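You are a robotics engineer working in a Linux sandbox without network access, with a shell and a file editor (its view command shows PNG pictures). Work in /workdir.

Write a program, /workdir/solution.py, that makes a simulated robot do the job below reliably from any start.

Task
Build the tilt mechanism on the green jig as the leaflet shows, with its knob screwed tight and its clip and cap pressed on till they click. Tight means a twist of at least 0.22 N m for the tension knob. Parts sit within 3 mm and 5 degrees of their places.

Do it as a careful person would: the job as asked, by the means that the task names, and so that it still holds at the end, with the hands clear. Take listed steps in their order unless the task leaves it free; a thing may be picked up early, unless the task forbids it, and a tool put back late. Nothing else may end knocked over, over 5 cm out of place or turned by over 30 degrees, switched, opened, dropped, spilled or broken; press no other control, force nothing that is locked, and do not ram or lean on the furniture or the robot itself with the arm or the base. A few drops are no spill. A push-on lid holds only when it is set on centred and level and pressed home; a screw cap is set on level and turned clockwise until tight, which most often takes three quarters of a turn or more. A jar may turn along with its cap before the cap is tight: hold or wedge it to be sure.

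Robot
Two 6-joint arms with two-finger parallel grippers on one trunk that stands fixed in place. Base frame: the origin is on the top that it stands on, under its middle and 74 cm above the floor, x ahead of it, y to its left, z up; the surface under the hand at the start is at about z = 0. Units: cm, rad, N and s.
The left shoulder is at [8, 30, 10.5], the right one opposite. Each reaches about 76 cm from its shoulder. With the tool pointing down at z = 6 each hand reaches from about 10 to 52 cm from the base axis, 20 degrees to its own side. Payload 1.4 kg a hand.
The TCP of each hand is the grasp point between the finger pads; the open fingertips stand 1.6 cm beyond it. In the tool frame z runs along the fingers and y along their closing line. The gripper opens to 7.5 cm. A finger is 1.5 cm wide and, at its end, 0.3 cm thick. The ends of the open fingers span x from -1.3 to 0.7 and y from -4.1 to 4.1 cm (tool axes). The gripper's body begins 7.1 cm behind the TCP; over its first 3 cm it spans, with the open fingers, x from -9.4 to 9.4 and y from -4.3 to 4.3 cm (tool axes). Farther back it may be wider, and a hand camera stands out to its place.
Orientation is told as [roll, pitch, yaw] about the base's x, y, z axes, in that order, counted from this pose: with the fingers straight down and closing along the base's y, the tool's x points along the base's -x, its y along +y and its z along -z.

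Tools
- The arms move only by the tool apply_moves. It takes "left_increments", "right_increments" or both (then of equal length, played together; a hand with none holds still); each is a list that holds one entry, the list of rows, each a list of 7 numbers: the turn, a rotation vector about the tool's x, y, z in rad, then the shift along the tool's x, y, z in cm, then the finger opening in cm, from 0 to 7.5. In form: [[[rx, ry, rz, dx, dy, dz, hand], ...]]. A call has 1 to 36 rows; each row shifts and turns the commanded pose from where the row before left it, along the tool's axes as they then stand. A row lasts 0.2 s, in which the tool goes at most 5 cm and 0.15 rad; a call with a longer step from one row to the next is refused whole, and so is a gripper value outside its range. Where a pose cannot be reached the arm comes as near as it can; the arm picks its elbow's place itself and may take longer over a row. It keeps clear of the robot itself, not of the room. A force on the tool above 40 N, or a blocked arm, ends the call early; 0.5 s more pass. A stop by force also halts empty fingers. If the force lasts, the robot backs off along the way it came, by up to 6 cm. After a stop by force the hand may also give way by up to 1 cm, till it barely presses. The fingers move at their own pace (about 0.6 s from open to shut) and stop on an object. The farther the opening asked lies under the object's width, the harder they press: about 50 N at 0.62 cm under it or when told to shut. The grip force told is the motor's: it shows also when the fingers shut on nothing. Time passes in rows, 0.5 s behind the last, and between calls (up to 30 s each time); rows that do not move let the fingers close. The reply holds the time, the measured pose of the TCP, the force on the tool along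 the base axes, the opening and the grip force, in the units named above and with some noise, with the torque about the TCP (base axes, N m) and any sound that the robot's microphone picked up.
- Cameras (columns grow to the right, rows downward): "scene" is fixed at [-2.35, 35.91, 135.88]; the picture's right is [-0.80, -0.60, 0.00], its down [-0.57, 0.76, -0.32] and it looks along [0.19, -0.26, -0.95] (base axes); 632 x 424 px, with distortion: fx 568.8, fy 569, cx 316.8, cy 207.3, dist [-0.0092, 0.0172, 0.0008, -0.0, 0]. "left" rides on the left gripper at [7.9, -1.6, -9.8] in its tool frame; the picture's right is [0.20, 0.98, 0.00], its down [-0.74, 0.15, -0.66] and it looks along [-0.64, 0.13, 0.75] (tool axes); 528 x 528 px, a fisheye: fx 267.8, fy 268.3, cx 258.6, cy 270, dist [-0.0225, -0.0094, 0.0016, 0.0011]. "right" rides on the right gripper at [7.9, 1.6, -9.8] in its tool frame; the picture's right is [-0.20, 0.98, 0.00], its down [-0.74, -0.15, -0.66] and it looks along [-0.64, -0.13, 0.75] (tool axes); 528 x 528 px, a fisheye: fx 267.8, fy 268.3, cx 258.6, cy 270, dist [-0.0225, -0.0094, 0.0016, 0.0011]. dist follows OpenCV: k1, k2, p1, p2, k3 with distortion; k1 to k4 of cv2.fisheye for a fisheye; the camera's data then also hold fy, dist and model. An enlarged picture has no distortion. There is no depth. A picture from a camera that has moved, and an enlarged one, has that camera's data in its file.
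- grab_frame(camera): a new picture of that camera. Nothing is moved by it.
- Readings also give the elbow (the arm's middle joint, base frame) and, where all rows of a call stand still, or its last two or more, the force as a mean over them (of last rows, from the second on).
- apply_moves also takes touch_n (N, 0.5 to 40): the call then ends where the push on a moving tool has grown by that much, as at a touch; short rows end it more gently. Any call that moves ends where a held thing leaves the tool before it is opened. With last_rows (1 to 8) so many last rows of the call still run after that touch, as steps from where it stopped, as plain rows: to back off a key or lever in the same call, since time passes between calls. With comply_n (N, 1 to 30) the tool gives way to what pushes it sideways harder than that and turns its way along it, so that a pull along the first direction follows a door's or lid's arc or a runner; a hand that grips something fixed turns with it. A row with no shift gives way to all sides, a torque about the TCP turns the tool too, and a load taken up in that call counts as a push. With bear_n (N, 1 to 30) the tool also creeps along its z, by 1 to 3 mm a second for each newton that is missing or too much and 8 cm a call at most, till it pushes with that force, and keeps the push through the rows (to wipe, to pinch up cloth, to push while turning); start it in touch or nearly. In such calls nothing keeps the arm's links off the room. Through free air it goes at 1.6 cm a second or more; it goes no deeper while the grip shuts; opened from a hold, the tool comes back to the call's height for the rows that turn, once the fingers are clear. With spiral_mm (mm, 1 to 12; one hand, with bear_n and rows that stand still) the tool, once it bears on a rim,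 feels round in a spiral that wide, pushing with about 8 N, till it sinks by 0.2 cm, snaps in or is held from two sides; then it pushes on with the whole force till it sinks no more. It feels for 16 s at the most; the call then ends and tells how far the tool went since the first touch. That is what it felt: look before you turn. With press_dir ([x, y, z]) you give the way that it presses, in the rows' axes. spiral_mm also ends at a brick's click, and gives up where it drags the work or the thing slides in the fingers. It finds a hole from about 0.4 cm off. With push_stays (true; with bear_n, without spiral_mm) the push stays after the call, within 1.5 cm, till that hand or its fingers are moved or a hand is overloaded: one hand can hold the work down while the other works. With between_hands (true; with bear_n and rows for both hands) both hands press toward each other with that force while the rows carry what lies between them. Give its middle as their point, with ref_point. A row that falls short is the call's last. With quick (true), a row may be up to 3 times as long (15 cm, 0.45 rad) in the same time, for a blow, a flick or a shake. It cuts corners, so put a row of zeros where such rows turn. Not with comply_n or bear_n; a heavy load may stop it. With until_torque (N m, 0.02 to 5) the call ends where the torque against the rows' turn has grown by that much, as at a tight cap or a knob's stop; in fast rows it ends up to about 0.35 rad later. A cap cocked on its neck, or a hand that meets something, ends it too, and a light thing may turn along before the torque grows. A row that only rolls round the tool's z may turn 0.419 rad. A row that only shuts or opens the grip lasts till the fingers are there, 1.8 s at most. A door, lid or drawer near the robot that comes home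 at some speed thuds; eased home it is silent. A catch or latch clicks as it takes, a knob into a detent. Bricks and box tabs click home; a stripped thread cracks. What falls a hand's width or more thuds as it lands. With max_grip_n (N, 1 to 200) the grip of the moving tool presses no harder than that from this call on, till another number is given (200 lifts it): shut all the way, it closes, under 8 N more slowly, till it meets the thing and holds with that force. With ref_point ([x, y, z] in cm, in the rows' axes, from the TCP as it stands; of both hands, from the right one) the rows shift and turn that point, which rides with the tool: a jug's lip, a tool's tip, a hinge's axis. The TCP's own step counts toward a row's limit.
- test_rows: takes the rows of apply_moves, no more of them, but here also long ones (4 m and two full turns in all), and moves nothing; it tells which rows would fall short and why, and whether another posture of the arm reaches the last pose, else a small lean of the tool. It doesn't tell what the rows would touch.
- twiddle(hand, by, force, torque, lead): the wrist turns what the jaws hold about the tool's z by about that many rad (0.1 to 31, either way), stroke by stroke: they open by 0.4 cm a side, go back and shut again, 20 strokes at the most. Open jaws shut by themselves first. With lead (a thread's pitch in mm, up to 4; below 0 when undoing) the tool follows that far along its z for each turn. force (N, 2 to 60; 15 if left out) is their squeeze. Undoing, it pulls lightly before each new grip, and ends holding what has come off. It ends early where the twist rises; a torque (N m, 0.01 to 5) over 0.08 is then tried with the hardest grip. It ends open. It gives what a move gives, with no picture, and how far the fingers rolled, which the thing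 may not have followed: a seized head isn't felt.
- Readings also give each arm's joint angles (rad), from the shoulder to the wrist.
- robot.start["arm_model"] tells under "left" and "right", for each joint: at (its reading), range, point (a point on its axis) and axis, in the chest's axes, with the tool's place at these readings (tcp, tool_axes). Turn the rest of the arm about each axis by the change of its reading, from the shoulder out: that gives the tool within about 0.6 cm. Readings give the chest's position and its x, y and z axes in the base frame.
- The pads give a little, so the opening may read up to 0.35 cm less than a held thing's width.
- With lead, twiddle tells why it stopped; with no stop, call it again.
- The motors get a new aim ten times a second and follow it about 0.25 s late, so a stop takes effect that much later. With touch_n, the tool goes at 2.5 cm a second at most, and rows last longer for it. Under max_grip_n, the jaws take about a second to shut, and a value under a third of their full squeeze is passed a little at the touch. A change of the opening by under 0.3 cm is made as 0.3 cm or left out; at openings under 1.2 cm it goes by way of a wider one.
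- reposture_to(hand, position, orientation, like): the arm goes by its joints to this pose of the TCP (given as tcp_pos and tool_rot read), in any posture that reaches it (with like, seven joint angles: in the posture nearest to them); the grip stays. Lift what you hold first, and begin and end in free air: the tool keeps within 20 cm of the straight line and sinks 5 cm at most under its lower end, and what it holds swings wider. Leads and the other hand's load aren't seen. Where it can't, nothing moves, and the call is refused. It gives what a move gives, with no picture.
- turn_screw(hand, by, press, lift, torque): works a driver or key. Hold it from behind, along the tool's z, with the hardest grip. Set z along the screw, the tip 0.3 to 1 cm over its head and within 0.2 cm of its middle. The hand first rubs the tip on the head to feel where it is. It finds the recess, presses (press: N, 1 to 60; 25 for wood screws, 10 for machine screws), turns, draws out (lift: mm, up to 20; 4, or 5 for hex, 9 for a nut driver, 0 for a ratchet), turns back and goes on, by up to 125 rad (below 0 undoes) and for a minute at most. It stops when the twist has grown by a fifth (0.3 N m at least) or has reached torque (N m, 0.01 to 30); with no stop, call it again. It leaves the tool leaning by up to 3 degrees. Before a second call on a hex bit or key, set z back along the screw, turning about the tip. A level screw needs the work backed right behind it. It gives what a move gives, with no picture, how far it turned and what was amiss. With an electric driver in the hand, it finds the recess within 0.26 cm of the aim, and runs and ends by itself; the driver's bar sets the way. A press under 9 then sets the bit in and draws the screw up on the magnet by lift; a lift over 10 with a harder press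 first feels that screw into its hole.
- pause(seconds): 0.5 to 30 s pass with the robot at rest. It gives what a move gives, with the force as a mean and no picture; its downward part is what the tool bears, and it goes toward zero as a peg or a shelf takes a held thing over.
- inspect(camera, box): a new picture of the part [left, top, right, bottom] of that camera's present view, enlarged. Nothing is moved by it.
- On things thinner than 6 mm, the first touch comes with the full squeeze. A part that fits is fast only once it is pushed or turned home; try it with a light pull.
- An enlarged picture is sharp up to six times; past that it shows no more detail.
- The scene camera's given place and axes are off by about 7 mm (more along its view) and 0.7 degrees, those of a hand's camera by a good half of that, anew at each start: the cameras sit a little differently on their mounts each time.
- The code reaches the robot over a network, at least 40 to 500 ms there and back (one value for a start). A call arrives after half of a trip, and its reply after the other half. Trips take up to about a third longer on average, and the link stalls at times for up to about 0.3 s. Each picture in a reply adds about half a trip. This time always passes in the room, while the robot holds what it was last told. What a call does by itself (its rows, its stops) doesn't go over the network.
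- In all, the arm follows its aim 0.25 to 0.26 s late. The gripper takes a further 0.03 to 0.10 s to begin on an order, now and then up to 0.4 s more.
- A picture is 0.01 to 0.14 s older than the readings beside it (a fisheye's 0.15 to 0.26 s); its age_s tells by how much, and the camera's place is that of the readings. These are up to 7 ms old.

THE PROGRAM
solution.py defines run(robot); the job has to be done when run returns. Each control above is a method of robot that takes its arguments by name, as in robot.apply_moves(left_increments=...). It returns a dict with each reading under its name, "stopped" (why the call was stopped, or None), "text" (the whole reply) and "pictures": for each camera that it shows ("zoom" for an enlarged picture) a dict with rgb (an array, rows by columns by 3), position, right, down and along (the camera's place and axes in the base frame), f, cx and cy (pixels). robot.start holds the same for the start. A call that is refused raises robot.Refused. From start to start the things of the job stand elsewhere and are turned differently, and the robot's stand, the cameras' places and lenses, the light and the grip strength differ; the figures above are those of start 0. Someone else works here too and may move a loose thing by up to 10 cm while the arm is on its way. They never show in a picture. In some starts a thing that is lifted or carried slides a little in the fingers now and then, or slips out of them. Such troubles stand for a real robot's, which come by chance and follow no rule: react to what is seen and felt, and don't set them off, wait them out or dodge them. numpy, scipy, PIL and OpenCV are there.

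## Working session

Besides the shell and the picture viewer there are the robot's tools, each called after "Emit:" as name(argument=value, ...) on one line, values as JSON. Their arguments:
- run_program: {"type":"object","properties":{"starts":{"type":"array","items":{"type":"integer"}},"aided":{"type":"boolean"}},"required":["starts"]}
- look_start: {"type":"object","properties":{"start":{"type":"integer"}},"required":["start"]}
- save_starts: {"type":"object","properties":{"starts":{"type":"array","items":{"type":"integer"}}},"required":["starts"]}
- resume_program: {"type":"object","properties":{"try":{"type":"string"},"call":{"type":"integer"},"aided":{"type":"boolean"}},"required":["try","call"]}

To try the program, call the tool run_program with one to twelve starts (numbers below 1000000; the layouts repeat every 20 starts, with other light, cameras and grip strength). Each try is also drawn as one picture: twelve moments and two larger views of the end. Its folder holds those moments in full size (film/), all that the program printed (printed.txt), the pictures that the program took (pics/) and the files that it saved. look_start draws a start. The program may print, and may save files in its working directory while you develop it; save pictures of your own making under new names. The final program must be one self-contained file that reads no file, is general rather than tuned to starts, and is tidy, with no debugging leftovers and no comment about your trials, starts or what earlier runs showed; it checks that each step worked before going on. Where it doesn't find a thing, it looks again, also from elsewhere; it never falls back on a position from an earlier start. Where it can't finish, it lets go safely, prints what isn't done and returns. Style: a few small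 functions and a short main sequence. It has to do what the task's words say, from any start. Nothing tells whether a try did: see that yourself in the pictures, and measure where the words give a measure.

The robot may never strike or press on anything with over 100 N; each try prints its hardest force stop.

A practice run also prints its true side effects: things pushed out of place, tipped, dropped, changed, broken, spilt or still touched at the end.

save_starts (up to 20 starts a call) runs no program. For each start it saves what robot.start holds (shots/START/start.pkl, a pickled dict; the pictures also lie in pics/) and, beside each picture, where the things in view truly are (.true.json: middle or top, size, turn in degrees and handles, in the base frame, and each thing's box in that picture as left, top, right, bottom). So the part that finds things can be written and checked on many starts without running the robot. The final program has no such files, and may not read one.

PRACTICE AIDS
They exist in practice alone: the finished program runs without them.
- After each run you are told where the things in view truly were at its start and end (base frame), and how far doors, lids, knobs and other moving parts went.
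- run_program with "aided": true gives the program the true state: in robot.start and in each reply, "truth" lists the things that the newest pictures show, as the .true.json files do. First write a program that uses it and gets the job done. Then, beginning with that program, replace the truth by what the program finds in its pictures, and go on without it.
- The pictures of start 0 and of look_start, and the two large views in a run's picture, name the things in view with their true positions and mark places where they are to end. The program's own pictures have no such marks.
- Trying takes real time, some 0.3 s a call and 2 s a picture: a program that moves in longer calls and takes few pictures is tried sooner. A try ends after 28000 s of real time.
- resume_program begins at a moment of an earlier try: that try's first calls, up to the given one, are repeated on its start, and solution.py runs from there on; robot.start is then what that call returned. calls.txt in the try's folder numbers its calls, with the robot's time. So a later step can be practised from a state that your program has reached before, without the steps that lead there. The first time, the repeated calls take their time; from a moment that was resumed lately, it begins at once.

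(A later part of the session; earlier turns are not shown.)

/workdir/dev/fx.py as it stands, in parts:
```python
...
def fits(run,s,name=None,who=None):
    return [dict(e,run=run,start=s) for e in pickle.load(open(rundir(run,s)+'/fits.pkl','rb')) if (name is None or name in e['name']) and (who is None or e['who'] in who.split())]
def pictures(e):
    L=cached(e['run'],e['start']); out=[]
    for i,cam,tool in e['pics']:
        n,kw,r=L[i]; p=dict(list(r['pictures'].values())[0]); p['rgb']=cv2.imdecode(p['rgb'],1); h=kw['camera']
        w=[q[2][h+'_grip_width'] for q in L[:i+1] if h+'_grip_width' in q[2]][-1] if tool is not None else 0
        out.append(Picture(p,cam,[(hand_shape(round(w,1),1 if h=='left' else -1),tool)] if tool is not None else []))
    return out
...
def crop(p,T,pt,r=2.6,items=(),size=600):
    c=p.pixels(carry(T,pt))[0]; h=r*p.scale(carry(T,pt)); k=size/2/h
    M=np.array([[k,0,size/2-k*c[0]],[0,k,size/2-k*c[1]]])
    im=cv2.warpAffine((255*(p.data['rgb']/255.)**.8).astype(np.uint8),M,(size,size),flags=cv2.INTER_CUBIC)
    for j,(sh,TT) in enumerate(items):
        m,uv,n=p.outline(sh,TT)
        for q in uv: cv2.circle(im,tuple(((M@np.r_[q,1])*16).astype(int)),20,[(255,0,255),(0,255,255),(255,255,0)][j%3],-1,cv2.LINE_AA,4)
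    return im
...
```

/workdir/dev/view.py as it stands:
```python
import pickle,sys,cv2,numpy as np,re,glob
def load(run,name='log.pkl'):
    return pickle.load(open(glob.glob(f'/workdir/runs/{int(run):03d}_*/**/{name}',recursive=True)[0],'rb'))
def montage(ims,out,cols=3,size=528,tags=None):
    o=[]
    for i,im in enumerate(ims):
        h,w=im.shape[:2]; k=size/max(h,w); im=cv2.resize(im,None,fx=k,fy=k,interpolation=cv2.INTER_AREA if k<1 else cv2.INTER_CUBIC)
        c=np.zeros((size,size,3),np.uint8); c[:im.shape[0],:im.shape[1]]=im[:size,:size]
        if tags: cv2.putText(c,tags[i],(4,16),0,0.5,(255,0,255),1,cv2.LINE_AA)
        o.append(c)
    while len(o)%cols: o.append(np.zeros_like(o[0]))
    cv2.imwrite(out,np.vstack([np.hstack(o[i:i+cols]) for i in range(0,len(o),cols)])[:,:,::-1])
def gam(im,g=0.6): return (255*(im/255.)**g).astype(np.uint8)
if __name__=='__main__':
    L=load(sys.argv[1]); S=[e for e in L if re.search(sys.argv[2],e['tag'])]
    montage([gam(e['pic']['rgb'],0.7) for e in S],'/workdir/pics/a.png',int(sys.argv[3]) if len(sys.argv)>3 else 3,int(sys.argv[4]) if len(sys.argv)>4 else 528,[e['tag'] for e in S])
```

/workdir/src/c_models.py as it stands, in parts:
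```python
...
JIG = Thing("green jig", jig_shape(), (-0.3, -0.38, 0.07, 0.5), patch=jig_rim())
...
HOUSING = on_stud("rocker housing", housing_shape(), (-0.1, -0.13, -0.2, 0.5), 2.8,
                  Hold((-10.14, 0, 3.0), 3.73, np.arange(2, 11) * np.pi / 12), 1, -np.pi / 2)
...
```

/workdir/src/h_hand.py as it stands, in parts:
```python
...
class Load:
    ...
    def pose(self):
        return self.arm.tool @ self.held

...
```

```bash
cd /workdir/src; cat h_hand.py i_job.py y_dev.py z_*.py
```

```text
# ---------------------------------------------------------------- handling a part

FIXED = np.r_[[0.02] * 3, [0.5] * 3]
IN_HAND = np.array([0.01, 0.03, 0.02, 0.15, 0.03, 0.1])
SLID = np.array([0.02, 0.15, 0.04, 0.6, 0.05, 0.6])


def sight(cell, arm, part, guess, reach, spread):
    """Fits a part near its guessed pose in new pictures of the hand camera."""
    arm.rest()
    pictures = close_ups(arm, part, guess, reach)
    fit = locate(part.shape, pictures, guess, spread, reach, blockers=cell.shapes(part))
    fit.pose = part.turned_like(fit.pose, guess)
    note("sight", part.name, fit.share, gap(guess, fit.pose), fit.pose[2, 3])
    show(pictures[-1], (part.shape, fit.pose))
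    return fit


def turned_spread(frame, spread):
    """The covariance, in the outer axes, of a spread that is told in the frame's axes."""
    turn = np.kron(np.eye(2), frame[:3, :3])
    return turn @ np.diag(spread ** 2) @ turn.T


class Load:
    """A part in a hand: its pose in the tool's frame, where it is to go, and the jig's pose as that arm sees it."""

    def __init__(self, part, plan, origin):
        self.part, self.arm, self.hold, self.goal, self.origin = part, plan.arm, plan.hold, plan.goal, origin
        held = inv(self.arm.tool) @ origin
        self.held, self.jig = shifted(held, -Y * carry(held, plan.hold.tips)[1]), np.eye(4)

    @property
    def pose(self):
        return self.arm.tool @ self.held

    def tool_at(self, shift):
        """The tool's pose when the part is this far from its goal."""
        return self.jig @ shifted(self.goal, shift) @ inv(self.held)

    def left(self):
        """How far the part still has to go along its way."""
        return gap(self.pose, self.jig @ self.goal)[3:] @ self.part.way

    def gripped(self):
        return self.arm.width > 0.6 * self.hold.width

    def check(self):
        if not self.gripped():
            raise Trouble(f"the {self.part.name} isn't between the fingers")

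    def refit(self, pictures, others):
        """Finds how the part sits in the fingers; only a clearly better fit shows that it has slid."""
        shape, tool = self.part.shape, self.arm.tool
        fit = refine(shape, pictures, self.pose, turned_spread(tool, IN_HAND), (0.15, 0.1, 0.06, 0.05), others)
        slid = locate(shape, pictures, self.pose, turned_spread(tool, SLID), 0.9, blockers=others)
        note("   refit", fit.share, fit.count, gap(self.held, inv(tool) @ fit.pose), "slid", slid.share, slid.count, gap(self.held, inv(tool) @ slid.pose), "TAKEN" * bool(merit(slid) > 1.4 * merit(fit)))
        if merit(slid) > 1.4 * merit(fit):
            fit = slid
        self.held = inv(tool) @ self.part.turned_like(fit.pose, self.pose)


def hover(cell, part):
    """Brings a hand over the part; where it has been moved, finds it again and plans anew."""
    for _ in range(6):
        find(cell, [part], lookouts(cell))
        if part not in cell.places:
            raise Trouble(f"the {part.name} is nowhere to be seen")
        expected = cell.places[part]
        plan = plan_carry(cell.arms, part, expected, cell.obstacles(part))
        arm = plan.arm
        note("plan", part.name, plan.cost, plan.arm.name, plan.hold.width, heading(cell.places[part] @ plan.grasp @ pose(axes=DOWN)), np.arccos(-plan.grasp[2, 2]), plan.goal[:3, 3])
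        arm.fingers(plan.hold.width + 2.0)
        cell.travel(arm, withdrawn(arm, expected @ plan.grasp))
        arm.rest()
        del cell.places[part]
        place = search(cell, arm, arm.look(), part, examine(arm, part, expected, cell.shapes()))
        if place is not None:
            remember(cell, part, part.turned_like(place, expected))
            note("hover", gap(expected, cell.places[part]))
            if norm(gap(expected, cell.places[part]) * [12, 12, 12, 1, 1, 1]) < 2.5:
                return plan
    raise Trouble(f"the {part.name} keeps turning up elsewhere")


def pick(cell, part):
    """Takes the part up in such a way that it can be brought on."""
    plan = hover(cell, part)
    arm = plan.arm
    arm.settle(backed(cell.places[part] @ plan.grasp, 2.0), 0.3)
    fit = sight(cell, arm, part, cell.places.pop(part), 0.6, part.spread())
    if fit.share < 0.25:
        raise Trouble(f"the {part.name} is no longer under the hand")
    arm.settle(fit.pose @ plan.grasp, 0.1)
    load = cell.load = Load(part, plan, fit.pose)
    arm.fingers(0, max_grip_n=plan.hold.force)
    arm.rest()
    note("grip", arm.width, arm.reply[arm.name + "_gripper_force"], arm.force, load.held[:3, 3])
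    load.check()
    arm.glide(shifted(arm.tool, RAISE * Z))
    arm.rest()
    load.check()
    pictures = close_ups(arm, part, load.pose, 0.5)
    load.refit(pictures, cell.shapes())
    show(pictures[-1], (part.shape, load.pose))
    return load


def let_go(cell):
    """Eases off, opens the fingers a little and draws them back."""
    load, cell.load = cell.load, None
    arm = load.arm
    arm.glide(arm.tool)
    arm.fingers(load.hold.width + 0.9, max_grip_n=200)
    cell.places[load.part] = load.goal
    arm.glide(withdrawn(arm, arm.tool))


def set_down(cell, place):
    """Puts the held part down at this place off the jig."""
    load = cell.load
    load.goal, load.jig = place, np.eye(4)
    cell.travel(load.arm, load.tool_at(RAISE * Z))
    load.arm.settle(load.tool_at(0.1 * Z), 0.15)
    let_go(cell)


def observe(cell, load, point):
    """Finds the jig and the held part in new pictures."""
    arm, part = load.arm, load.part
    arm.rest()
    load.check()
    pictures = [arm.look(), arm.look(point, 4.0)]
    others = [(shape, load.jig @ place) for shape, place in cell.shapes(JIG)]
    seen = refine(JIG.shape, pictures, load.jig, FIXED, (0.4, 0.25, 0.15, 0.1, 0.06, 0.05), others + [(part.shape, load.pose)])
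    load.jig = seen.pose
    note("   jig", seen.share, seen.count, gap(np.eye(4), load.jig))
    load.refit(pictures if part.size > 4 else pictures[::-1], [(shape, load.jig @ place) for shape, place in cell.shapes()])
    load.pictures = pictures


def align(cell, load, shift, focus=np.zeros(3)):
    """Brings the held part to its goal plus shift by sight, so that its point focus is right."""
    across = 1 - 0.7 * np.abs(load.part.way)
    for attempt in range(4):
        observe(cell, load, carry(load.jig @ shifted(load.goal, shift), focus))
        miss = carry(load.pose, focus) - carry(load.jig @ shifted(load.goal, shift), focus)
        note("align", "miss", miss)
        if attempt in (0, 3) or norm(miss * across) < 0.12: show(load.pictures[1], (JIG.shape, load.jig), (load.part.shape, load.pose))
        if attempt and norm(miss * across) < 0.12:
            break
        load.arm.settle(load.tool_at(shift), 0.07, across, 0.7)
    show(load.pictures[0], (JIG.shape, load.jig), (load.part.shape, load.pose)); del load.pictures


def rub(arm, way, angle, reach):
    """Moves the hand to and fro across the way that it pushes."""
    across = rot(way * angle) @ circle(way, 1)[0]
    arm.play([shifted(arm.aim, reach * np.sin(row * np.pi / 4) * across) for row in range(1, 9)])


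def slide_in(load, until=0.0, lag=0.4):
    """Feeds the part along its way till it is that far from its seat, rubbing it free where it catches."""
    arm, way = load.arm, load.part.way
    ahead = arm.error(shifted(arm.tool, way))[3:]
    hanging, rubs = min(0.0, gap(arm.reading, arm.aim)[3:] @ ahead), 0
    for _ in range(70):
        load.check()
        left, behind = load.left() - until, gap(arm.reading, arm.aim)[3:] @ ahead - hanging
        note("   push", left, "lag", behind, "off", gap(load.tool_at(until * -way), arm.tool), arm.force, arm.width)
        if left < 0.1 or rubs == 9 or (left < 0.3 and rubs and behind > lag):
            break
        if behind < lag:
            arm.move(np.r_[0, 0, 0, ahead * min(0.5, lag + 0.15 - behind)], 0.3)
        else:
            rub(arm, ahead / norm(ahead), 1.1 * rubs, 0.25 + 0.04 * rubs)
            rubs += 1
    return left < 0.4


def press(arm, way, most, far):
    """Pushes this way till it clicks, the tool has gone that far or trails its command by most; tells of a click."""
    start, ahead, arm.sounds = arm.tool, arm.error(shifted(arm.tool, way))[3:], []
    for _ in range(30):
        behind, gone = gap(arm.reading, arm.aim)[3:] @ ahead, gap(start, arm.tool)[3:] @ way
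        note("   press", gone, far, "lag", behind, "off", gap(start, arm.tool), arm.force, arm.width)
        if behind > most or gone > far or arm.sounds or not arm.move(np.r_[0, 0, 0, ahead * 0.3], 0.3):
            break
    return any("snap" in sound or "click" in sound for sound in arm.sounds)


# ---------------------------------------------------------------- the steps of the job

TIGHT = 0.55
PROUD = {CLIP: 1.5, KNOB: 0.6, CAP: 0.3}


def feed(cell, load):
    """Aims the held part at its seat and feeds it in; tells whether it has gone in."""
    arm, part = load.arm, load.part
    proud = PROUD.get(part, 0.0)
    arm.glide(load.tool_at(part.before(0.8)), 1.0)
    align(cell, load, part.before(0.35), 8.25 * X * (part is PIN))
    if part is HOUSING:
        if not slide_in(load, 3.0):
            return False
        align(cell, load, 2.9 * Z, -5.7 * X)
    if not slide_in(load, proud):
        return False
    load.clicked = press(arm, part.way, 2.6 if part is CLIP else 0.5, load.left() + 0.5)
    arm.glide(arm.tool)
    observe(cell, load, carry(load.jig, load.goal[:3, 3]))
    note("FED", part.name, load.left(), load.clicked, gap(load.jig @ load.goal, load.pose), judge(part))
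    show(load.pictures[1], (JIG.shape, load.jig), (load.part.shape, load.pose)); del load.pictures
    return load.clicked or load.left() < min(proud, 0.6) + (0.3 if part is CAP else 0.55)


def insert(cell, load):
    """Brings the held part into its seat; where it jams, draws it back and aims again."""
    arm, part = load.arm, load.part
    cell.travel(arm, load.tool_at(part.before(1.3)))
    for _ in range(4):
        if feed(cell, load):
            return
        arm.glide(shifted(arm.tool, (load.left() - norm(part.before(1.3))) * part.way), 0.7)
    raise Trouble(f"the {part.name} doesn't go into its seat")


def circling(cell, load, tool):
    """The tool's pose turned clockwise about the stud, in steps of 0.07 rad, as far as the arm can take it."""
    axis = load.jig @ pose(STUD)
    tools = np.array([axis @ flat(yaw=-0.07 * step) @ inv(axis) @ tool for step in range(40)])
    good = (load.arm.solve(tools)[1] > 0.12) & (clearance(tools, hand_shapes(load.arm, 6.0), cell.obstacles(KNOB)) > 0.5)
    return tools[:np.argmin(np.r_[good, False])]


def nearest(stroke, tool):
    return np.argmin(norm(gap(stroke, tool)[:, :3], axis=1))


def tighten(arm, stroke):
    """Turns on in small steps along the stroke while the twist is high; tells whether the knob got tight."""
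    for count, tool in enumerate(stroke[nearest(stroke, arm.tool) + 1:]):
        arm.trace(tool[None])
        arm.rest()
        note("   twist", arm.torque, gap(arm.reading, arm.aim), arm.width)
        if arm.torque[2] > TIGHT or (count > 1 and arm.torque[2] < TIGHT / 3):
            break
    return arm.torque[2] > TIGHT


def screw(cell, load):
    """Turns the knob down the stud, stroke by stroke, until it is tight."""
    arm = load.arm
    grips = [load.jig @ hand_pose(STUD + 11.6 * Z, yaw, 0.45) @ pose(-TIPS) for yaw in np.arange(-0.6, 2.4, 0.1)]
    stroke = max((circling(cell, load, tool) for tool in grips), key=len)
    note("stroke", len(stroke), heading(stroke[0] @ pose(axes=DOWN)))
    if len(stroke) < 6:
        raise Trouble("the hand can't turn the tension knob")
    first = circling(cell, load, shifted(arm.tool, -0.4 * Z))
    if len(first) > 2:
        arm.trace(first[2::2], until_torque=0.35)
    for _ in range(int(60 / 0.07 / len(stroke))):
        arm.glide(arm.tool)
        arm.fingers(6.0)
        arm.trace(shifted(stroke, 0.3 * Z)[nearest(stroke, arm.tool)::-2])
        arm.fingers(0)
        free = arm.trace(stroke[2::2], until_torque=0.35)
        note("turned", free, arm.torque, gap(arm.reading, arm.aim), arm.width)
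        load.check()
        if not free and tighten(arm, stroke):
            return
    raise Trouble("the tension knob doesn't get tight")


def thumb(cell, load, top):
    """Presses on this point with the shut fingertips; tells whether the part has clicked."""
    arm = load.arm
    arm.fingers(0)
    yaw = heading(arm.tool @ pose(axes=DOWN))
    tools = np.array([load.jig @ hand_pose(top, yaw, lean) @ pose(-TIPS) for lean in np.arange(0.05, 0.6, 0.05)])
    tool = tools[np.argmin(strain(arm, tools, Z, 0.0, cell.obstacles(load.part)) + 0.1 * np.arange(len(tools)))]
    arm.glide(shifted(tool, 2.0 * Z))
    arm.settle(shifted(tool, 0.8 * Z), 0.1)
    clicked = press(arm, -Z, 3.0, 2.0)
    note("THUMB", clicked, gap(tool, arm.tool))
    arm.glide(shifted(arm.tool, 1.5 * Z))
    arm.fingers(load.hold.width + 0.9)
    arm.glide(backed(arm.tool, 5.0))
    return clicked


def confirm(cell, load):
    """Looks whether the part that has been let go sits in its seat."""
    part, seat = load.part, load.jig @ load.goal
    fit = sight(cell, load.arm, part, seat, 0.6, part.spread())
    off = gap(seat, fit.pose)
    note("CONFIRM", part.name, fit.share, off, judge(part))


def build_in(cell, part):
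    """Takes the part, by way of a spot on the table if need be, and fits it."""
    load = pick(cell, part)
    while load.goal[2, 3] < 0.5:
        set_down(cell, load.goal)
        load = pick(cell, part)
    checkpoint(part.name + " held", cell)
    insert(cell, load)
    if part is KNOB:
        screw(cell, load)
    let_go(cell)
    confirm(cell, load)
    if part in (CLIP, CAP) and not load.clicked:
        top = load.goal[:3, 3] + (part.shape.skin[:, 2].max() + 0.1) * Z
        if not any(thumb(cell, load, top) for _ in range(3)):
            raise Trouble(f"the {part.name} doesn't click")


def free_hands(cell):
    """After a mishap, puts back what is still held and lifts the open hands off the work."""
    load = cell.load
    if load and load.gripped():
        load.arm.glide(shifted(load.arm.tool, 2.0 * Z))
        set_down(cell, load.origin)
    cell.load = None
    for arm in cell.arms:
        if arm.tool[2, 3] < 15:
            arm.glide(backed(arm.tool, 4.0))


def install(cell, part):
    for _ in range(3):
        try:
            return build_in(cell, part)
        except Trouble as trouble:
            note("TROUBLE", trouble); print(trouble)
            last = trouble
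            free_hands(cell)
    raise last


def prepare(cell):
    survey(cell)
    for arm in cell.arms:
        study_fingers(arm)
    for arm in cell.arms:
        study_jig(cell, arm)
        note('flaws', arm.flaws / FLAW_SPREAD)
    find(cell, SEARCH_ORDER, lookouts(cell))


def work(cell, todo):
    try:
        if JIG not in cell.places: prepare(cell)
        while todo:
            checkpoint(todo[0].name, cell)
            install(cell, todo[0])
            todo.pop(0)
    except Trouble as trouble:
        print(f"Stopped: {trouble}. Not fitted: {', '.join(part.name for part in todo)}.")
    for arm in cell.arms:
        cell.park(arm)


import pickle as _pk, time as _tm, os as _os
np.set_printoptions(precision=2, suppress=True, linewidth=220)
_T0 = _tm.time(); _LOG = []; _N = [0]
def _fmt(a):
    if isinstance(a, np.ndarray):
        if a.shape == (6,): a = np.r_[np.degrees(a[:3]), a[3:]]
        return '[' + ' '.join(f'{v:.2f}' for v in a.ravel()) + ']'
    return f'{a:.2f}' if isinstance(a, float) else str(a)
def note(*args):
    with open('notes.txt', 'a') as f: f.write(f'{len(_LOG):4d} ' + ' '.join(_fmt(a) for a in args) + '\n')
def overlay(pic, *items):
    im = (255 * (pic.data['rgb'] / 255.) ** .7).astype(np.uint8)
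    for j, (shape, T) in enumerate(items):
        m, uv, n = pic.outline(shape, T)
        for p, q in zip(uv, n):
            t = np.array([-q[1], q[0]]) * 1.0
            cv2.line(im, tuple(((p - t) * 16).astype(int)), tuple(((p + t) * 16).astype(int)), [(255, 0, 255), (0, 255, 255), (255, 255, 0)][j % 3], 1, cv2.LINE_AA, 4)
    return im
def show(pic, *items):
    _os.makedirs('ov', exist_ok=True); _N[0] += 1
    cv2.imwrite(f'ov/{len(_LOG):04d}_{_N[0]:03d}.jpg', overlay(pic, *items)[:, :, ::-1], [1, 92])
class Spy:
    """Logs every call; can first replay the log of an earlier try."""
    def __init__(s, robot, replay=None, upto=0):
        s.robot, s.start, s.old = robot, robot.start, []
        if replay:
            s.start, old = _pk.load(open(replay, 'rb')); s.old = old[:upto]
        s.Refused = getattr(robot, 'Refused', Exception)
    def __getattr__(s, name):
        def call(**kw):
            if len(_LOG) < len(s.old):
                n, k, r = s.old[len(_LOG)]
                assert n == name, (len(_LOG), n, name)
                r = dict(r)
                if r.get('pictures'): r['pictures'] = {c: dict(p, rgb=cv2.imdecode(p['rgb'], 1)) for c, p in r['pictures'].items()}
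            else:
                r = getattr(s.robot, name)(**kw)
            keep = dict(r)
            if r.get('pictures'): keep['pictures'] = {c: dict(p, rgb=cv2.imencode('.png', p['rgb'])[1]) for c, p in r['pictures'].items()}
            _LOG.append((name, kw, keep)); judge.feed(r)
            extra = [l for l in r['text'].split('\n') if not l.startswith(('time', 'left_', 'right_', 'chest', 'left joints allow', 'right joints allow')) and l.strip()]
            if name not in ('grab_frame', 'inspect') and extra: note('   >>', name, ' | '.join(extra)[:300])
            return r
        return call
    def save(s):
        _pk.dump((s.start, _LOG), open('calls.pkl', 'wb'))
        note('real time', _tm.time() - _T0, 'cpu', _tm.process_time())
def _named():
    g = dict(globals()); d = {k: v for k, v in g.items() if isinstance(v, (Part, Shape)) or (isinstance(v, type) and v.__module__ == Part.__module__)}
    for p in PARTS:
        d[p.name + '.shape'] = p.shape
        for i, h in enumerate(p.holds): d[f'{p.name}.{i}'] = h
    return d
def checkpoint(tag, *state):
    ids = {id(v): k for k, v in _named().items()}
    class P(_pk.Pickler):
        def persistent_id(s, o): return 'robot' if isinstance(o, Spy) else ids.get(id(o))
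    _os.makedirs('cp', exist_ok=True); note('CHECKPOINT', tag)
    with open(f'cp/{len(_LOG)}.pkl', 'wb') as f: P(f).dump(state)
def restore(robot, run, call):
    import glob
    d = dict(_named(), robot=robot)
    class U(_pk.Unpickler):
        def persistent_load(s, k): return d[k]
    _LOG.extend([('old', {}, {})] * call)
    robot.start = _pk.load(open(glob.glob(f'/workdir/runs/{run}*/calls.pkl')[0], 'rb'))[0]
    judge.jig = None; judge.feed(robot.start)
    return U(open(glob.glob(f'/workdir/runs/{run}*/cp/{call}.pkl')[0], 'rb')).load()
def true_places(start):
    t = {x['name']: x for x in start['truth']}
    jig = pose([*t['mounting plate']['centre'][:2], 0]); out = {}
    for part in PARTS:
        x = t.get(part.name)
        if x is None: continue
        turn, off = {'height lever': (90, 5.4), 'rocker housing': (0, 6.3), 'pivot pin': (90, -3.35), 'pin clip': (90, 0)}.get(part.name, (0, 0))
        out[part] = inv(jig) @ flat([*x['centre'][:2], part.lying], np.radians(x['yaw'] + turn)) @ pose([off, 0, 0])
    return jig, out

class _Judge:
    """True state beside an estimate, in aided runs."""
    base = np.eye(4); truth = {}; jig = None
    def feed(s, r):
        for t in r.get('truth') or []:
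            s.truth[t['name']] = t
            if t['name'] == 'mounting plate' and s.jig is None: s.jig = np.array([*t['centre'][:2], 0])
    def __call__(s, thing, place=None):
        t = s.truth.get(thing.name)
        if t is None or s.jig is None: return ''
        c = np.array(t['centre']) - s.jig
        if place is None: return f"TRUE {_fmt(c)} yaw {t['yaw']} tilt {t['tilt']}"
        T = true_places(dict(truth=[t, dict(name='mounting plate', centre=s.jig)]))[1][thing]
        d = norm(carry(T, thing.middle) - carry(place, thing.middle))
        return f"{'RIGHT' if d < 2 else 'WRONG'} {d:.2f} {np.degrees(wrap(heading(place) - heading(T), 2 * np.pi / thing.symmetry)) if thing.symmetry < 9 else 0:.1f}"
judge = _Judge()
def run(robot):
    spy = Spy(robot); judge.truth = {}; judge.jig = None; judge.feed(robot.start)
    try: job(spy)
    finally: spy.save()

def job(robot):
    work(Cell(robot), list(PARTS))

def job(robot):
    cell, = restore(robot, '020_start110', 212)
    out = []
    for arm in cell.arms:
        arm.fingers(7.5)
        bearing = np.arctan2(*-carry(arm.base, arm.chain.points[0])[1::-1])
        for yaw, lean, up in ((0, 0.5, -0.6), (0, 0.1, -0.25), (-0.8 * arm.side, 0.3, -0.3), (0.8 * arm.side, 0.3, -0.3), (-0.9 * arm.side, 0.55, -0.25)):
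            axes = hand_pose(Z, bearing + yaw, lean)[:3, :3]
            ray = axes @ (up, 0, 1.0); ray /= norm(ray)
            for dist in (19, 22, 25, 28):
                tool = pose(np.array([-1, 4, 2.]) - ray * dist - axes @ arm.given_mount[:3, 3], axes)
                if arm.solve(tool)[1] > 0.08 and tool[2, 3] > 7 and clearance([tool], hand_shapes(arm, 7.5), cell.obstacles())[0] > 2: break
            else:
                continue
            cell.travel(arm, tool); arm.rest()
            pics = [arm.look(), arm.look(np.array([0, 4, 2.]), 5), arm.look(np.array([-10, 4, 2.]), 6)]
            fit = locate(JIG.shape, pics, np.eye(4), [0.03] * 3 + [1.0] * 3, 1.0, blockers=cell.shapes(JIG))
            note("view", arm.name, yaw, lean, dist, fit.share, gap(np.eye(4), fit.pose), judge(LEVER))
            out.append([(p.data, inv(fit.pose) @ p.pose, inv(fit.pose) @ arm.tool, arm.side) for p in pics])
    _pk.dump(out, open('photos.pkl', 'wb'))
def job(robot):
    cell = Cell(robot)
    survey(cell)
    print('missing', [p.name for p in PARTS if p not in cell.places], [(p.name, judge(p, T)) for p, T in cell.places.items() if p is not JIG and not judge(p, T).startswith('RIGHT')])
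```

```bash
cd /workdir; ls runs | tail -12; ls runs/020_start110 | head -20; ls dev; cat dev/pushes.py; cat dev/ov.py; cat dev/fx.py
```

```text
019_start114
019_start115
019_start116
019_start117
019_start118
019_start119
020_start102
020_start106
020_start110
020_start118
021_start118
022_start110
calls.pkl
calls.txt
cp
film
film.png
fits.pkl
notes.txt
ov
pics
printed.txt
solution.py
base.py
c5.pkl
c5b.pkl
c5c.pkl
cal7.pkl
cap.py
dbg.py
e1.py
e2.py
e3.py
e4.py
f1.py
f2.py
fx.py
geo.py
kin.py
l1.py
lg.py
m1.py
m10.py
m2.py
m3.py
m4.py
m5.py
m6.py
m7.py
m8.py
m9.py
meas.py
mk.sh
ov.py
p1.py
p2.py
p3.py
p4.py
p5.py
pfit.py
pushes.py
s1.py
s2.py
s3.py
src_ctx2
src_ctx3
t1.py
t2.py
t3.pkl
t3.py
t4.py
t5.py
t6.py
t7.py
t8.py
tmpjig.py
view.py
vis.py
import sys,re,glob
for d in sorted(sum((glob.glob(f'/workdir/runs/{a}*') for a in sys.argv[1:]),[])):
    print(d.split('/')[-1]); seq=[]; part=''
    def flush():
        global seq
        if seq:
            stuck=[s for s in seq if s[2]>=.4]
            print('  ',part,seq[0][0],f'{seq[0][1]:.2f}->{seq[-1][1]:.2f}','start',seq[0][3],'end',seq[-1][3],'stuck',' '.join(f'{s[1]:.1f}' for s in stuck))
        seq=[]
    for l in open(d+'/notes.txt'):
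        m=re.match(r'\s*(\d+)\s+push (\S+) lag (\S+) off \[(.*?)\]',l)
        if m: seq.append((m[1],float(m[2]),float(m[3]),m[4].split()[3:] if 'pin' not in part else m[4].split()[3:])); continue
        if '>>' in l: continue
        flush()
        m=re.search(r'CHECKPOINT (.*) held',l)
        if m: part=m[1]
    flush()
"""ov.py RUN[:START] cols size FROM-TO|N ... : montage of overlays by call number"""
import sys,glob,cv2,os
sys.path.insert(0,'/workdir/dev')
from view import montage
run,*st=sys.argv[1].split(':')
d=sorted(glob.glob(f'/workdir/runs/{int(run):03d}_start{st[0] if st else "*"}'))[0] if run!='w' else '/tmp/w'
fs=[]
for a in sys.argv[4:]:
    lo,hi=(a.split('-')+[a])[:2]
    fs+=[f for f in sorted(glob.glob(d+'/ov/*.jpg')) if int(lo)<=int(os.path.basename(f)[:4])<=int(hi)]
montage([cv2.imread(f)[:,:,::-1] for f in fs],'/workdir/pics/a.png',int(sys.argv[2]),int(sys.argv[3]),[os.path.basename(f)[:4] for f in fs]); print(len(fs))
from lg import *
from view import montage
import functools
S.note=lambda *a:None; S.show=lambda *a:None
TH={t.name:t for t in PARTS+[JIG]}
@functools.lru_cache(4)
def cached(run,s): return calls(run,s)[1]
def fits(run,s,name=None,who=None):
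    return [dict(e,run=run,start=s) for e in pickle.load(open(rundir(run,s)+'/fits.pkl','rb')) if (name is None or name in e['name']) and (who is None or e['who'] in who.split())]
def pictures(e):
    L=cached(e['run'],e['start']); out=[]
    for i,cam,tool in e['pics']:
        n,kw,r=L[i]; p=dict(list(r['pictures'].values())[0]); p['rgb']=cv2.imdecode(p['rgb'],1); h=kw['camera']
        w=[q[2][h+'_grip_width'] for q in L[:i+1] if h+'_grip_width' in q[2]][-1] if tool is not None else 0
        out.append(Picture(p,cam,[(hand_shape(round(w,1),1 if h=='left' else -1),tool)] if tool is not None else []))
    return out
def known(e): return [(TH[n].shape,T) for n,T in e['known']]
def true_pose(e,name=None):
    t=e['truth'][name or e['name']]; th=TH[t['name']]
    T=true_places(dict(truth=[t,dict(name='mounting plate',centre=e['jig'])]))[1][th]
    T[2,3]=t['foot_top_z'][0] if th is not PIN else t['centre'][2]
    return T
fmt=S._fmt
def crop(p,T,pt,r=2.6,items=(),size=600):
    c=p.pixels(carry(T,pt))[0]; h=r*p.scale(carry(T,pt)); k=size/2/h
    M=np.array([[k,0,size/2-k*c[0]],[0,k,size/2-k*c[1]]])
    im=cv2.warpAffine((255*(p.data['rgb']/255.)**.8).astype(np.uint8),M,(size,size),flags=cv2.INTER_CUBIC)
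    for j,(sh,TT) in enumerate(items):
        m,uv,n=p.outline(sh,TT)
        for q in uv: cv2.circle(im,tuple(((M@np.r_[q,1])*16).astype(int)),20,[(255,0,255),(0,255,255),(255,255,0)][j%3],-1,cv2.LINE_AA,4)
    return im
def pfit(make,par,free,views,Ts,reaches=(.2,.12,.08,.05,.04),spread=[.05]*3+[1]*3):
    """views: [(pose index, Picture, blockers)]"""
    par=dict(par); Ts=list(Ts); T0=list(Ts); p0=dict(par)
    for reach in reaches:
      for rep in range(2):
        sh=make(par); sh2=[make({**par,k:par[k]+1e-5}) for k in free]; nf=len(free); n=nf+6*len(Ts)
        H=np.diag(np.r_[[1/.3**2]*nf,np.broadcast_to(np.array(spread)**-2.,(len(Ts),6)).ravel()]); b=-H@np.r_[[par[k]-p0[k] for k in free],np.ravel([gap(a,c) for a,c in zip(T0,Ts)])]; allm=[]
        for i,p,bl in views:
            T=Ts[i]; eye=carry(inv(T),p.pose[:3,3]); full=sh.edges(eye); m,uv,nr=p.outline(sh,T,bl)
            if not len(m): continue
            idx=np.argmin(((m[:,None,:6]-full[None,:,:6])**2).sum(2),1)
            win=max(2,reach*p.scale(T[:3,3])); off,g=p.find_edges(uv,nr,m[:,6:],win); w=np.clip((g-.015)/.06,0,1)
            Jm=np.zeros((len(m),n))
            for j,s2 in enumerate(sh2):
                e2=s2.edges(eye)
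                if len(e2)!=len(full): print('skip',free[j])
                else: Jm[:,j]=((p.pixels(carry(T,e2[idx,:3]))-uv)*nr).sum(1)/1e-5
            for j,st in enumerate(1e-5*np.eye(6)): Jm[:,nf+6*i+j]=((p.pixels(carry(nudged(T,st),m[:,:3]))-uv)*nr).sum(1)/1e-5
            sl=max(.6,.3*win); tr=w/(1+(off/sl)**2)**2/(3*sl)**2
            H+=Jm.T@(Jm*tr[:,None]); b+=Jm.T@(off*tr); allm.append(w*(abs(off)<max(1,.025*p.scale(T[:3,3]))))
        x=np.linalg.solve(H,b)
        for j,k in enumerate(free): par[k]+=x[j]
        Ts=[nudged(T,x[nf+6*i:nf+6*i+6]) for i,T in enumerate(Ts)]
    sd=np.sqrt(np.diag(inv(H)))
    print(' '.join(f'{k}={par[k]:.3f}({sd[j]:.2f})' for j,k in enumerate(free)),'share',np.round([a.mean() for a in allm],2))
    return par,Ts
```

View /workdir/start0/pics/000_scene.png

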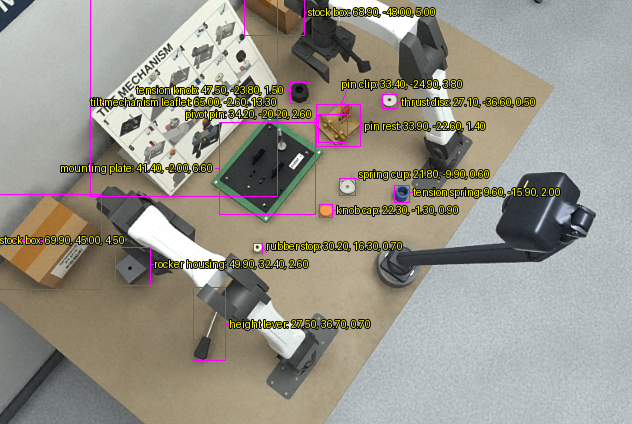

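```bash
cd /workdir/dev; python3 pushes.py 017 018 020 2>/dev/null | grep -E "start[0-9]|housing|lever" | cut -c1-220
```

```text
017_start0
018_start100
018_start101
018_start102
018_start103
018_start104
018_start105
018_start106
018_start107
018_start108
018_start109
020_start102
   height lever 190 1.81->0.21 start ['0.00', '-0.02', '1.81'] end ['-0.01', '0.01', '0.21'] stuck 0.2 0.2
   rocker housing 252 6.74->3.13 start ['0.03', '0.03', '6.74'] end ['-0.20', '0.14', '3.12'] stuck 6.2 6.2 6.2 6.2 6.2 6.1 5.8 5.8 3.2 3.1
   rocker housing 286 6.66->6.09 start ['-0.03', '-0.02', '6.59'] end ['0.04', '-0.44', '5.72'] stuck 6.1 6.1 6.1 6.1 6.1 6.1 6.1 6.1 6.1 6.1
   rocker housing 317 6.91->-0.28 start ['0.04', '0.03', '6.83'] end ['-0.17', '0.12', '-0.30'] stuck 
   rocker housing 344 2.94->0.04 start ['-0.03', '0.10', '2.98'] end ['-0.04', '0.13', '0.12'] stuck 
020_start106
020_start110
   height lever 197 1.64->0.07 start ['-0.05', '-0.02', '1.64'] end ['-0.03', '0.04', '0.07'] stuck 0.1
   rocker housing 242 6.75->3.09 start ['0.01', '0.07', '6.75'] end ['-0.18', '0.21', '3.10'] stuck 6.1 5.9 3.2 3.2 3.2 3.2 3.1 3.1 3.0 3.1
   rocker housing 281 6.73->6.09 start ['0.02', '-0.01', '6.56'] end ['0.10', '-0.38', '5.66'] stuck 6.3 6.2 6.2 6.2 6.2 6.2 6.2 6.2 6.1 6.1 6.1
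   rocker housing 305 6.66->3.17 start ['0.07', '0.02', '6.66'] end ['-0.24', '0.20', '3.13'] stuck 3.7 3.6 3.5 3.5 3.5 3.4 3.3 3.3 3.2 3.2 3.2
   rocker housing 356 6.66->-0.22 start ['0.00', '0.09', '6.64'] end ['0.00', '0.10', '-0.20'] stuck 
   rocker housing 388 2.92->0.01 start ['-0.06', '0.07', '2.94'] end ['-0.10', '0.05', '-0.03'] stuck 
020_start118
   height lever 216 1.79->1.31 start ['-0.07', '-0.03', '1.79'] end ['-0.15', '0.02', '1.31'] stuck 1.4 1.4 1.4 1.3 1.4 1.4 1.4 1.4 1.4 1.3
   height lever 238 1.74->1.38 start ['-0.05', '0.01', '1.74'] end ['0.00', '0.16', '1.38'] stuck 1.4 1.4 1.4 1.4 1.4 1.4 1.4 1.4 1.4 1.4
   height lever 260 1.67->1.37 start ['-0.01', '0.08', '1.67'] end ['-0.04', '0.12', '1.37'] stuck 1.4 1.3 1.4 1.3 1.4 1.4 1.4 1.4 1.4 1.4
   height lever 284 1.77->1.35 start ['-0.07', '0.07', '1.77'] end ['-0.14', '0.13', '1.35'] stuck 1.4 1.4 1.4 1.4 1.4 1.4 1.4 1.4 1.4 1.4
   height lever 352 1.73->1.42 start ['0.05', '-0.08', '1.73'] end ['-0.00', '-0.07', '1.42'] stuck 1.5 1.4 1.4 1.4 1.4 1.4 1.4 1.5 1.4 1.4
   height lever 393 1.71->1.52 start ['-0.00', '-0.06', '1.71'] end ['0.16', '0.00', '1.52'] stuck 1.5 1.5 1.5 1.5 1.5 1.5 1.5 1.5 1.5 1.5
   height lever 426 1.61->1.46 start ['-0.05', '-0.02', '1.61'] end ['-0.03', '0.03', '1.46'] stuck 1.4 1.5 1.4 1.4 1.4 1.4 1.4 1.5 1.4 1.5
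   height lever 457 1.63->1.47 start ['0.00', '-0.02', '1.62'] end ['-0.05', '0.03', '1.47'] stuck 1.5 1.5 1.5 1.5 1.5 1.5 1.5 1.4 1.4 1.5
   height lever 523 1.57->1.40 start ['0.02', '-0.09', '1.57'] end ['0.14', '0.01', '1.40'] stuck 1.5 1.5 1.5 1.4 1.4 1.4 1.4 1.5 1.4 1.4
   height lever 550 1.68->1.44 start ['-0.01', '0.04', '1.68'] end ['0.07', '0.02', '1.44'] stuck 1.4 1.4 1.4 1.4 1.4 1.4 1.5 1.4 1.4 1.4
   height lever 582 1.59->1.44 start ['-0.05', '-0.02', '1.59'] end ['-0.03', '0.03', '1.44'] stuck 1.4 1.5 1.4 1.4 1.4 1.5 1.4 1.4 1.4 1.4
   height lever 623 1.80->1.44 start ['0.03', '-0.00', '1.80'] end ['0.00', '0.09', '1.44'] stuck 1.4 1.5 1.5 1.4 1.4 1.5 1.5 1.5 1.4 1.4
```

```bash
cd /workdir; grep -n -A75 "CHECKPOINT rocker housing held" runs/020_start102/notes.txt | grep -v ">>" | cut -c1-170 | head -90
```

```text
139: 229 CHECKPOINT rocker housing held
140- 234    jig 0.90 344.44 [-0.14 0.45 0.07 0.04 -0.00 -0.13]
141- 234    refit 0.79 368.53 [-0.01 0.06 -0.19 -0.01 0.00 -0.04] slid 0.79 370.84 [-0.00 0.09 -0.21 -0.01 0.00 -0.04] 
142- 234 align miss [-0.55 0.55 0.41]
143- 242    jig 0.91 355.89 [-0.19 0.28 -0.06 0.01 -0.06 -0.11]
144- 242    refit 0.78 366.04 [0.00 0.02 -0.03 -0.00 0.00 -0.00] slid 0.78 366.97 [-0.01 0.02 -0.03 -0.00 0.01 -0.00] 
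145- 242 align miss [0.11 0.05 -0.24]
146- 252    jig 0.88 354.81 [-0.25 0.26 -0.07 0.03 -0.05 -0.17]
147- 252    refit 0.78 370.59 [-0.05 0.02 -0.02 -0.00 0.00 0.00] slid 0.78 370.64 [-0.07 0.00 -0.02 -0.00 0.00 0.00] 
148- 252 align miss [0.03 0.01 0.09]
149- 252    push 6.74 lag 0.00 off [0.03 -0.23 0.06 0.03 0.03 6.74] [2.60 -2.10 -2.00] 3.65
150- 253    push 6.38 lag 0.13 off [-0.06 -0.24 -0.07 -0.03 -0.02 6.37] [4.70 -2.80 1.50] 3.65
151- 254    push 6.30 lag 0.38 off [-0.57 -0.37 -0.16 -0.09 -0.06 6.19] [4.00 2.10 6.00] 3.65
152- 255    push 6.23 lag 0.46 off [-0.69 -0.34 -0.15 -0.09 -0.05 6.10] [-0.40 3.30 5.00] 3.65
153- 256    push 6.22 lag 0.45 off [-0.70 -0.26 -0.34 -0.07 -0.05 6.09] [3.20 1.10 6.00] 3.65
154- 257    push 6.22 lag 0.46 off [-0.63 -0.26 -0.43 -0.09 -0.05 6.10] [0.70 3.40 5.30] 3.65
155- 258    push 6.18 lag 0.44 off [-0.50 -0.29 -0.28 -0.08 -0.01 6.08] [-6.30 3.90 -1.30] 3.65
156- 259    push 6.17 lag 0.40 off [-0.70 -0.49 -0.28 -0.10 -0.01 6.04] [-5.10 4.80 0.40] 3.65
157- 260    push 6.12 lag 0.36 off [-0.62 -0.18 -0.22 -0.10 0.00 6.01] [-6.50 7.20 -0.10] 3.65
158- 261    push 6.06 lag 0.49 off [-0.62 -0.18 -0.22 -0.12 0.00 5.95] [1.70 2.00 7.30] 3.65
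159- 262    push 5.95 lag 0.37 off [-0.64 0.13 -0.53 -0.08 0.06 5.83] [3.00 2.90 5.90] 3.65
160- 263    push 5.82 lag 0.43 off [-0.56 0.05 -0.55 -0.14 0.06 5.71] [3.30 3.60 6.60] 3.65
161- 264    push 5.79 lag 0.42 off [-0.49 -0.02 -0.63 -0.14 0.08 5.70] [3.60 2.70 6.20] 3.65
162- 265    push 5.06 lag -0.11 off [0.67 0.14 -0.28 -0.07 0.20 5.18] [6.50 -3.00 0.10] 3.65
163- 266    push 4.67 lag 0.00 off [0.68 0.14 -0.28 -0.09 0.17 4.79] [4.10 -1.60 -1.30] 3.65
164- 267    push 4.13 lag -0.04 off [0.68 0.22 -0.30 -0.06 0.15 4.25] [7.00 -3.50 0.40] 3.65
165- 268    push 3.66 lag -0.02 off [0.60 0.30 -0.33 -0.08 0.15 3.77] [5.70 -1.80 -0.90] 3.65
166- 269    push 3.40 lag 0.13 off [0.12 0.20 -0.37 -0.14 0.11 3.43] [3.80 -1.30 1.20] 3.65
167- 270    push 3.27 lag 0.38 off [-0.07 0.15 -0.40 -0.20 0.07 3.25] [2.70 1.50 6.40] 3.65
168- 271    push 3.19 lag 0.45 off [-0.19 0.27 -0.35 -0.18 0.12 3.16] [1.90 2.60 8.10] 3.65
169- 272    push 3.13 lag 0.42 off [-0.08 -0.15 -0.49 -0.20 0.14 3.12] [-6.10 4.70 1.40] 3.65
170- 277    jig 0.89 341.77 [-0.14 0.29 -0.16 -0.05 -0.13 -0.19]
171- 277    refit 0.34 159.76 [-0.12 -0.73 0.14 -0.09 -0.00 -0.01] slid 0.57 263.79 [-0.26 -2.68 0.23 -0.28 0.00 -0.15] TAKEN
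172- 277 align miss [-0.11 0.41 0.40]
173- 286    jig 0.90 349.47 [-0.18 0.42 -0.08 0.00 -0.06 -0.12]
174- 286    refit 0.61 290.17 [-0.06 -0.63 -0.04 -0.05 -0.00 -0.10] slid 0.65 308.37 [-0.03 -1.39 0.13 -0.05 -0.03 -0.28] 
175- 286 align miss [-0.01 -0.07 0.01]
176- 286    push 6.66 lag 0.00 off [-0.37 -0.51 0.16 -0.03 -0.02 6.59] [2.90 -2.00 -1.60] 3.65
177- 287    push 6.28 lag 0.09 off [-0.53 -0.67 0.17 -0.16 0.03 6.18] [6.40 -2.50 3.40] 3.65
178- 288    push 6.16 lag 0.35 off [-1.08 -0.85 0.15 -0.14 -0.09 5.97] [3.40 -1.60 4.30] 3.65
179- 289    push 6.12 lag 0.45 off [-1.43 -0.90 0.08 -0.16 -0.20 5.86] [2.50 -1.00 5.80] 3.65
180- 290    push 6.14 lag 0.43 off [-1.63 -0.94 0.05 -0.14 -0.23 5.84] [2.90 -0.10 6.10] 3.65
181- 291    push 6.13 lag 0.42 off [-1.70 -1.18 -0.03 -0.05 -0.39 5.82] [3.70 -1.10 5.30] 3.65
182- 292    push 6.12 lag 0.38 off [-1.85 -1.19 0.23 -0.04 -0.35 5.78] [-1.50 0.90 0.50] 3.65
183- 293    push 6.09 lag 0.48 off [-2.09 -1.04 0.14 -0.08 -0.38 5.71] [1.40 0.10 6.60] 3.65
184- 294    push 6.11 lag 0.50 off [-2.09 -1.20 0.18 -0.06 -0.35 5.72] [-5.00 3.60 -2.40] 3.65
185- 295    push 6.10 lag 0.41 off [-2.53 -1.10 0.17 -0.03 -0.43 5.63] [-4.70 3.40 -2.20] 3.65
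186- 296    push 6.10 lag 0.45 off [-2.30 -1.00 -0.08 -0.00 -0.47 5.67] [3.50 0.00 3.40] 3.65
187- 297    push 6.07 lag 0.44 off [-2.22 -0.92 -0.02 0.02 -0.52 5.66] [4.50 -1.50 5.20] 3.65
188- 298    push 6.08 lag 0.43 off [-2.33 -1.12 -0.00 0.03 -0.53 5.65] [3.70 -1.60 6.10] 3.65
189- 299    push 6.09 lag 0.51 off [-1.95 -1.46 0.38 0.04 -0.44 5.72] [-6.10 3.40 -2.30] 3.65
190- 304    jig 0.86 329.00 [-0.10 0.06 0.14 0.03 0.00 -0.12]
191- 304    refit 0.61 285.89 [-0.05 -0.54 0.00 -0.05 0.00 -0.06] slid 0.65 306.74 [-0.05 -1.20 0.18 -0.05 -0.02 -0.21] 
192- 304 align miss [-0.17 0.18 0.30]
193- 311    jig 0.88 344.23 [-0.18 0.24 -0.07 -0.02 -0.12 -0.08]
194- 311    refit 0.60 287.11 [-0.03 -0.13 0.01 -0.01 -0.00 -0.03] slid 0.64 301.29 [-0.02 -0.65 0.17 -0.01 -0.03 -0.15] 
195- 311 align miss [0.01 0.16 -0.03]
196- 317    jig 0.89 352.41 [-0.25 0.40 -0.14 -0.06 -0.13 -0.13]
197- 317    refit 0.65 307.30 [-0.08 -0.50 0.09 -0.02 -0.01 -0.09] slid 0.70 330.38 [-0.07 -0.58 0.06 -0.03 -0.00 -0.10] 
198- 317 align miss [0.02 -0.03 0.26]
199- 317    push 6.91 lag 0.00 off [-0.44 -0.68 -0.14 0.04 0.03 6.83] [0.40 0.30 -2.20] 3.65
200- 318    push 6.28 lag -0.10 off [-0.16 -0.24 -0.06 -0.11 0.13 6.25] [5.60 -1.60 -0.70] 3.65
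201- 319    push 5.60 lag -0.25 off [-0.00 -0.08 -0.06 -0.05 0.09 5.60] [8.20 -4.30 -1.00] 3.65
202- 320    push 5.14 lag -0.23 off [-0.12 -0.20 -0.06 -0.06 0.14 5.12] [6.30 -3.00 -0.60] 3.65
203- 321    push 4.72 lag -0.15 off [-0.12 -0.19 -0.06 -0.07 0.13 4.70] [5.40 -1.80 -1.10] 3.65
204- 322    push 4.19 lag -0.19 off [-0.11 -0.19 0.05 -0.08 0.15 4.17] [4.30 -2.40 -1.10] 3.65
205- 323    push 3.65 lag -0.23 off [-0.11 -0.19 0.05 -0.11 0.15 3.63] [6.90 -3.70 -1.40] 3.65
206- 324    push 3.19 lag -0.17 off [0.00 -0.15 -0.05 -0.07 0.11 3.19] [4.80 -1.90 -1.80] 3.65
207- 325    push 2.66 lag -0.21 off [0.00 -0.14 -0.05 -0.06 0.12 2.66] [5.60 -3.10 -1.50] 3.65
208- 326    push 2.18 lag -0.21 off [-0.11 -0.19 -0.06 -0.11 0.11 2.16] [3.20 -2.10 -1.90] 3.65
209- 327    push 1.64 lag -0.22 off [0.01 -0.22 0.08 -0.13 0.16 1.65] [6.20 -2.20 -2.50] 3.65
210- 328    push 1.14 lag -0.23 off [0.01 -0.22 -0.03 -0.15 0.13 1.15] [3.20 -2.00 -2.50] 3.65
211- 329    push 0.76 lag -0.12 off [-0.07 -0.30 0.08 -0.11 0.17 0.75] [2.90 -0.90 -2.30] 3.65
212- 330    push 0.22 lag -0.15 off [0.01 -0.22 -0.03 -0.15 0.14 0.22] [3.70 -1.80 -2.30] 3.65
213- 331    push -0.28 lag -0.18 off [-0.07 -0.31 -0.03 -0.17 0.12 -0.30] [3.20 -1.60 -2.10] 3.65
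214- 334    jig 0.82 271.27 [-0.15 0.16 -0.14 -0.14 -0.12 -0.08]
```

```bash
cd /workdir/dev; cat > p6.py <<'E'
from fx import *
out=[]
for s in (102,110):
    es=fits(20,s,'housing')
    print([(e['who'],e['call'] if 'call' in e else e['pics'][0][0]) for e in es])
print(es[0].keys())
E
python3 p6.py; cat cap.py | head -50
```

```text
[('examine', 13), ('examine', 13), ('examine', 212), ('examine', 212), ('examine', 213), ('examine', 213), ('examine', 218), ('examine', 218), ('sight', 221), ('refit', 229), ('refit', 229), ('refit', 234), ('refit', 234), ('refit', 242), ('refit', 242), ('refit', 252), ('refit', 252), ('refit', 277), ('refit', 277), ('refit', 286), ('refit', 286), ('refit', 304), ('refit', 304), ('refit', 311), ('refit', 311), ('refit', 317), ('refit', 317), ('refit', 334), ('refit', 334), ('refit', 344), ('refit', 344), ('refit', 358), ('refit', 358), ('sight', 363)]
[('examine', 13), ('examine', 13), ('examine', 217), ('examine', 217), ('sight', 220), ('refit', 228), ('refit', 228), ('refit', 233), ('refit', 233), ('refit', 242), ('refit', 242), ('refit', 267), ('refit', 267), ('refit', 275), ('refit', 275), ('refit', 281), ('refit', 281), ('refit', 300), ('refit', 300), ('refit', 305), ('refit', 305), ('refit', 330), ('refit', 330), ('refit', 340), ('refit', 340), ('refit', 346), ('refit', 346), ('refit', 356), ('refit', 356), ('refit', 378), ('refit', 378), ('refit', 388), ('refit', 388), ('refit', 401), ('refit', 401), ('sight', 406)]
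dict_keys(['call', 'who', 'fn', 'name', 'pics', 'guess', 'spread', 'fit', 'share', 'known', 'truth', 'jig', 'run', 'start'])
"""cap.py RUN START: replays a run with its own solution.py and stores every locate/refine top-level call"""
import sys,glob,pickle,importlib.util,os,numpy as np,inspect
d=sorted(glob.glob(f'/workdir/runs/{int(sys.argv[1]):03d}_start{sys.argv[2]}'))[0]
os.makedirs('/tmp/w'+sys.argv[2],exist_ok=True); os.chdir('/tmp/w'+sys.argv[2])
spec=importlib.util.spec_from_file_location('old',d+'/solution.py'); O=importlib.util.module_from_spec(spec); sys.modules['old']=O; spec.loader.exec_module(O)
O.show=lambda *a:None; O.checkpoint=lambda *a:None; O.note=lambda *a:None
names={id(t.shape):t.name for t in O.PARTS+[O.JIG]}; out=[]
def pack(pics):
    r=[]
    for p in pics:
        idx=[i for i,e in enumerate(O._LOG) if e[2].get('pictures') and any(q.get('f')==p.data['f'] and q.get('cx')==p.data['cx'] and np.array_equal(q['position'],p.data['position']) for q in e[2]['pictures'].values())][-1]
        r.append((idx,p.pose,p.blockers[0][1] if p.blockers else None))
    return r
def wrap(fn):
    def f(shape,pics,frame,spread,*a,**k):
        fit=fn(shape,pics,frame,spread,*a,**k); who=inspect.stack()[1].function
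        if who=='<genexpr>': who=inspect.stack()[2].function
        if who!='locate' and id(shape) in names:
            bl=k.get('blockers',a[1] if fn.__name__=='refine' and len(a)>1 else a[2] if len(a)>2 else ())
            out.append(dict(call=len(O._LOG),who=who,fn=fn.__name__,name=names[id(shape)],pics=pack(pics),guess=frame,spread=spread,fit=fit.pose,share=fit.share,known=[(names[id(s)],T) for s,T in bl if id(s) in names],truth=dict(O.judge.truth),jig=O.judge.jig))
        return fit
    return f
O.locate=wrap(O.locate); O.refine=wrap(O.refine)
class Rb:
    start=None
    def __getattr__(s,n): raise SystemExit
rb=Rb(); rb.Refused=Exception
spy=O.Spy(rb,d+'/calls.pkl',10**6); rb.start=spy.start; O.judge.feed(spy.start)
try: O.job(spy)
except (SystemExit,AssertionError) as e: print('ended',len(O._LOG),repr(e))
pickle.dump(out,open(d+'/fits.pkl','wb')); print(len(out),len(O._LOG),len(spy.old))
```

```bash
cd /workdir/dev; cat > p6.py <<'E'
from fx import *
es=[e for e in fits(20,102,'housing') if e['call']==252]
e=es[0]; ps=pictures(e); T=e['fit']
j=[x for x in fits(20,102,'jig') if x['call']==252][0]
ims=[crop(ps[0],T,(-6,0,2),11,[(HOUSING.shape,T)],700),crop(ps[1],T,(0,0,1.5),4.2,[(HOUSING.shape,T),(JIG.shape,j['fit'])],700)]
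montage(ims,'/workdir/pics/a.png',2,700,['w','z'])
print(ps[0].pose[:3,3],T[:3,3])
E
python3 p6.py
```

```text
[-8.83 10.74 23.17] [ 0.11 -6.18 12.39]
```

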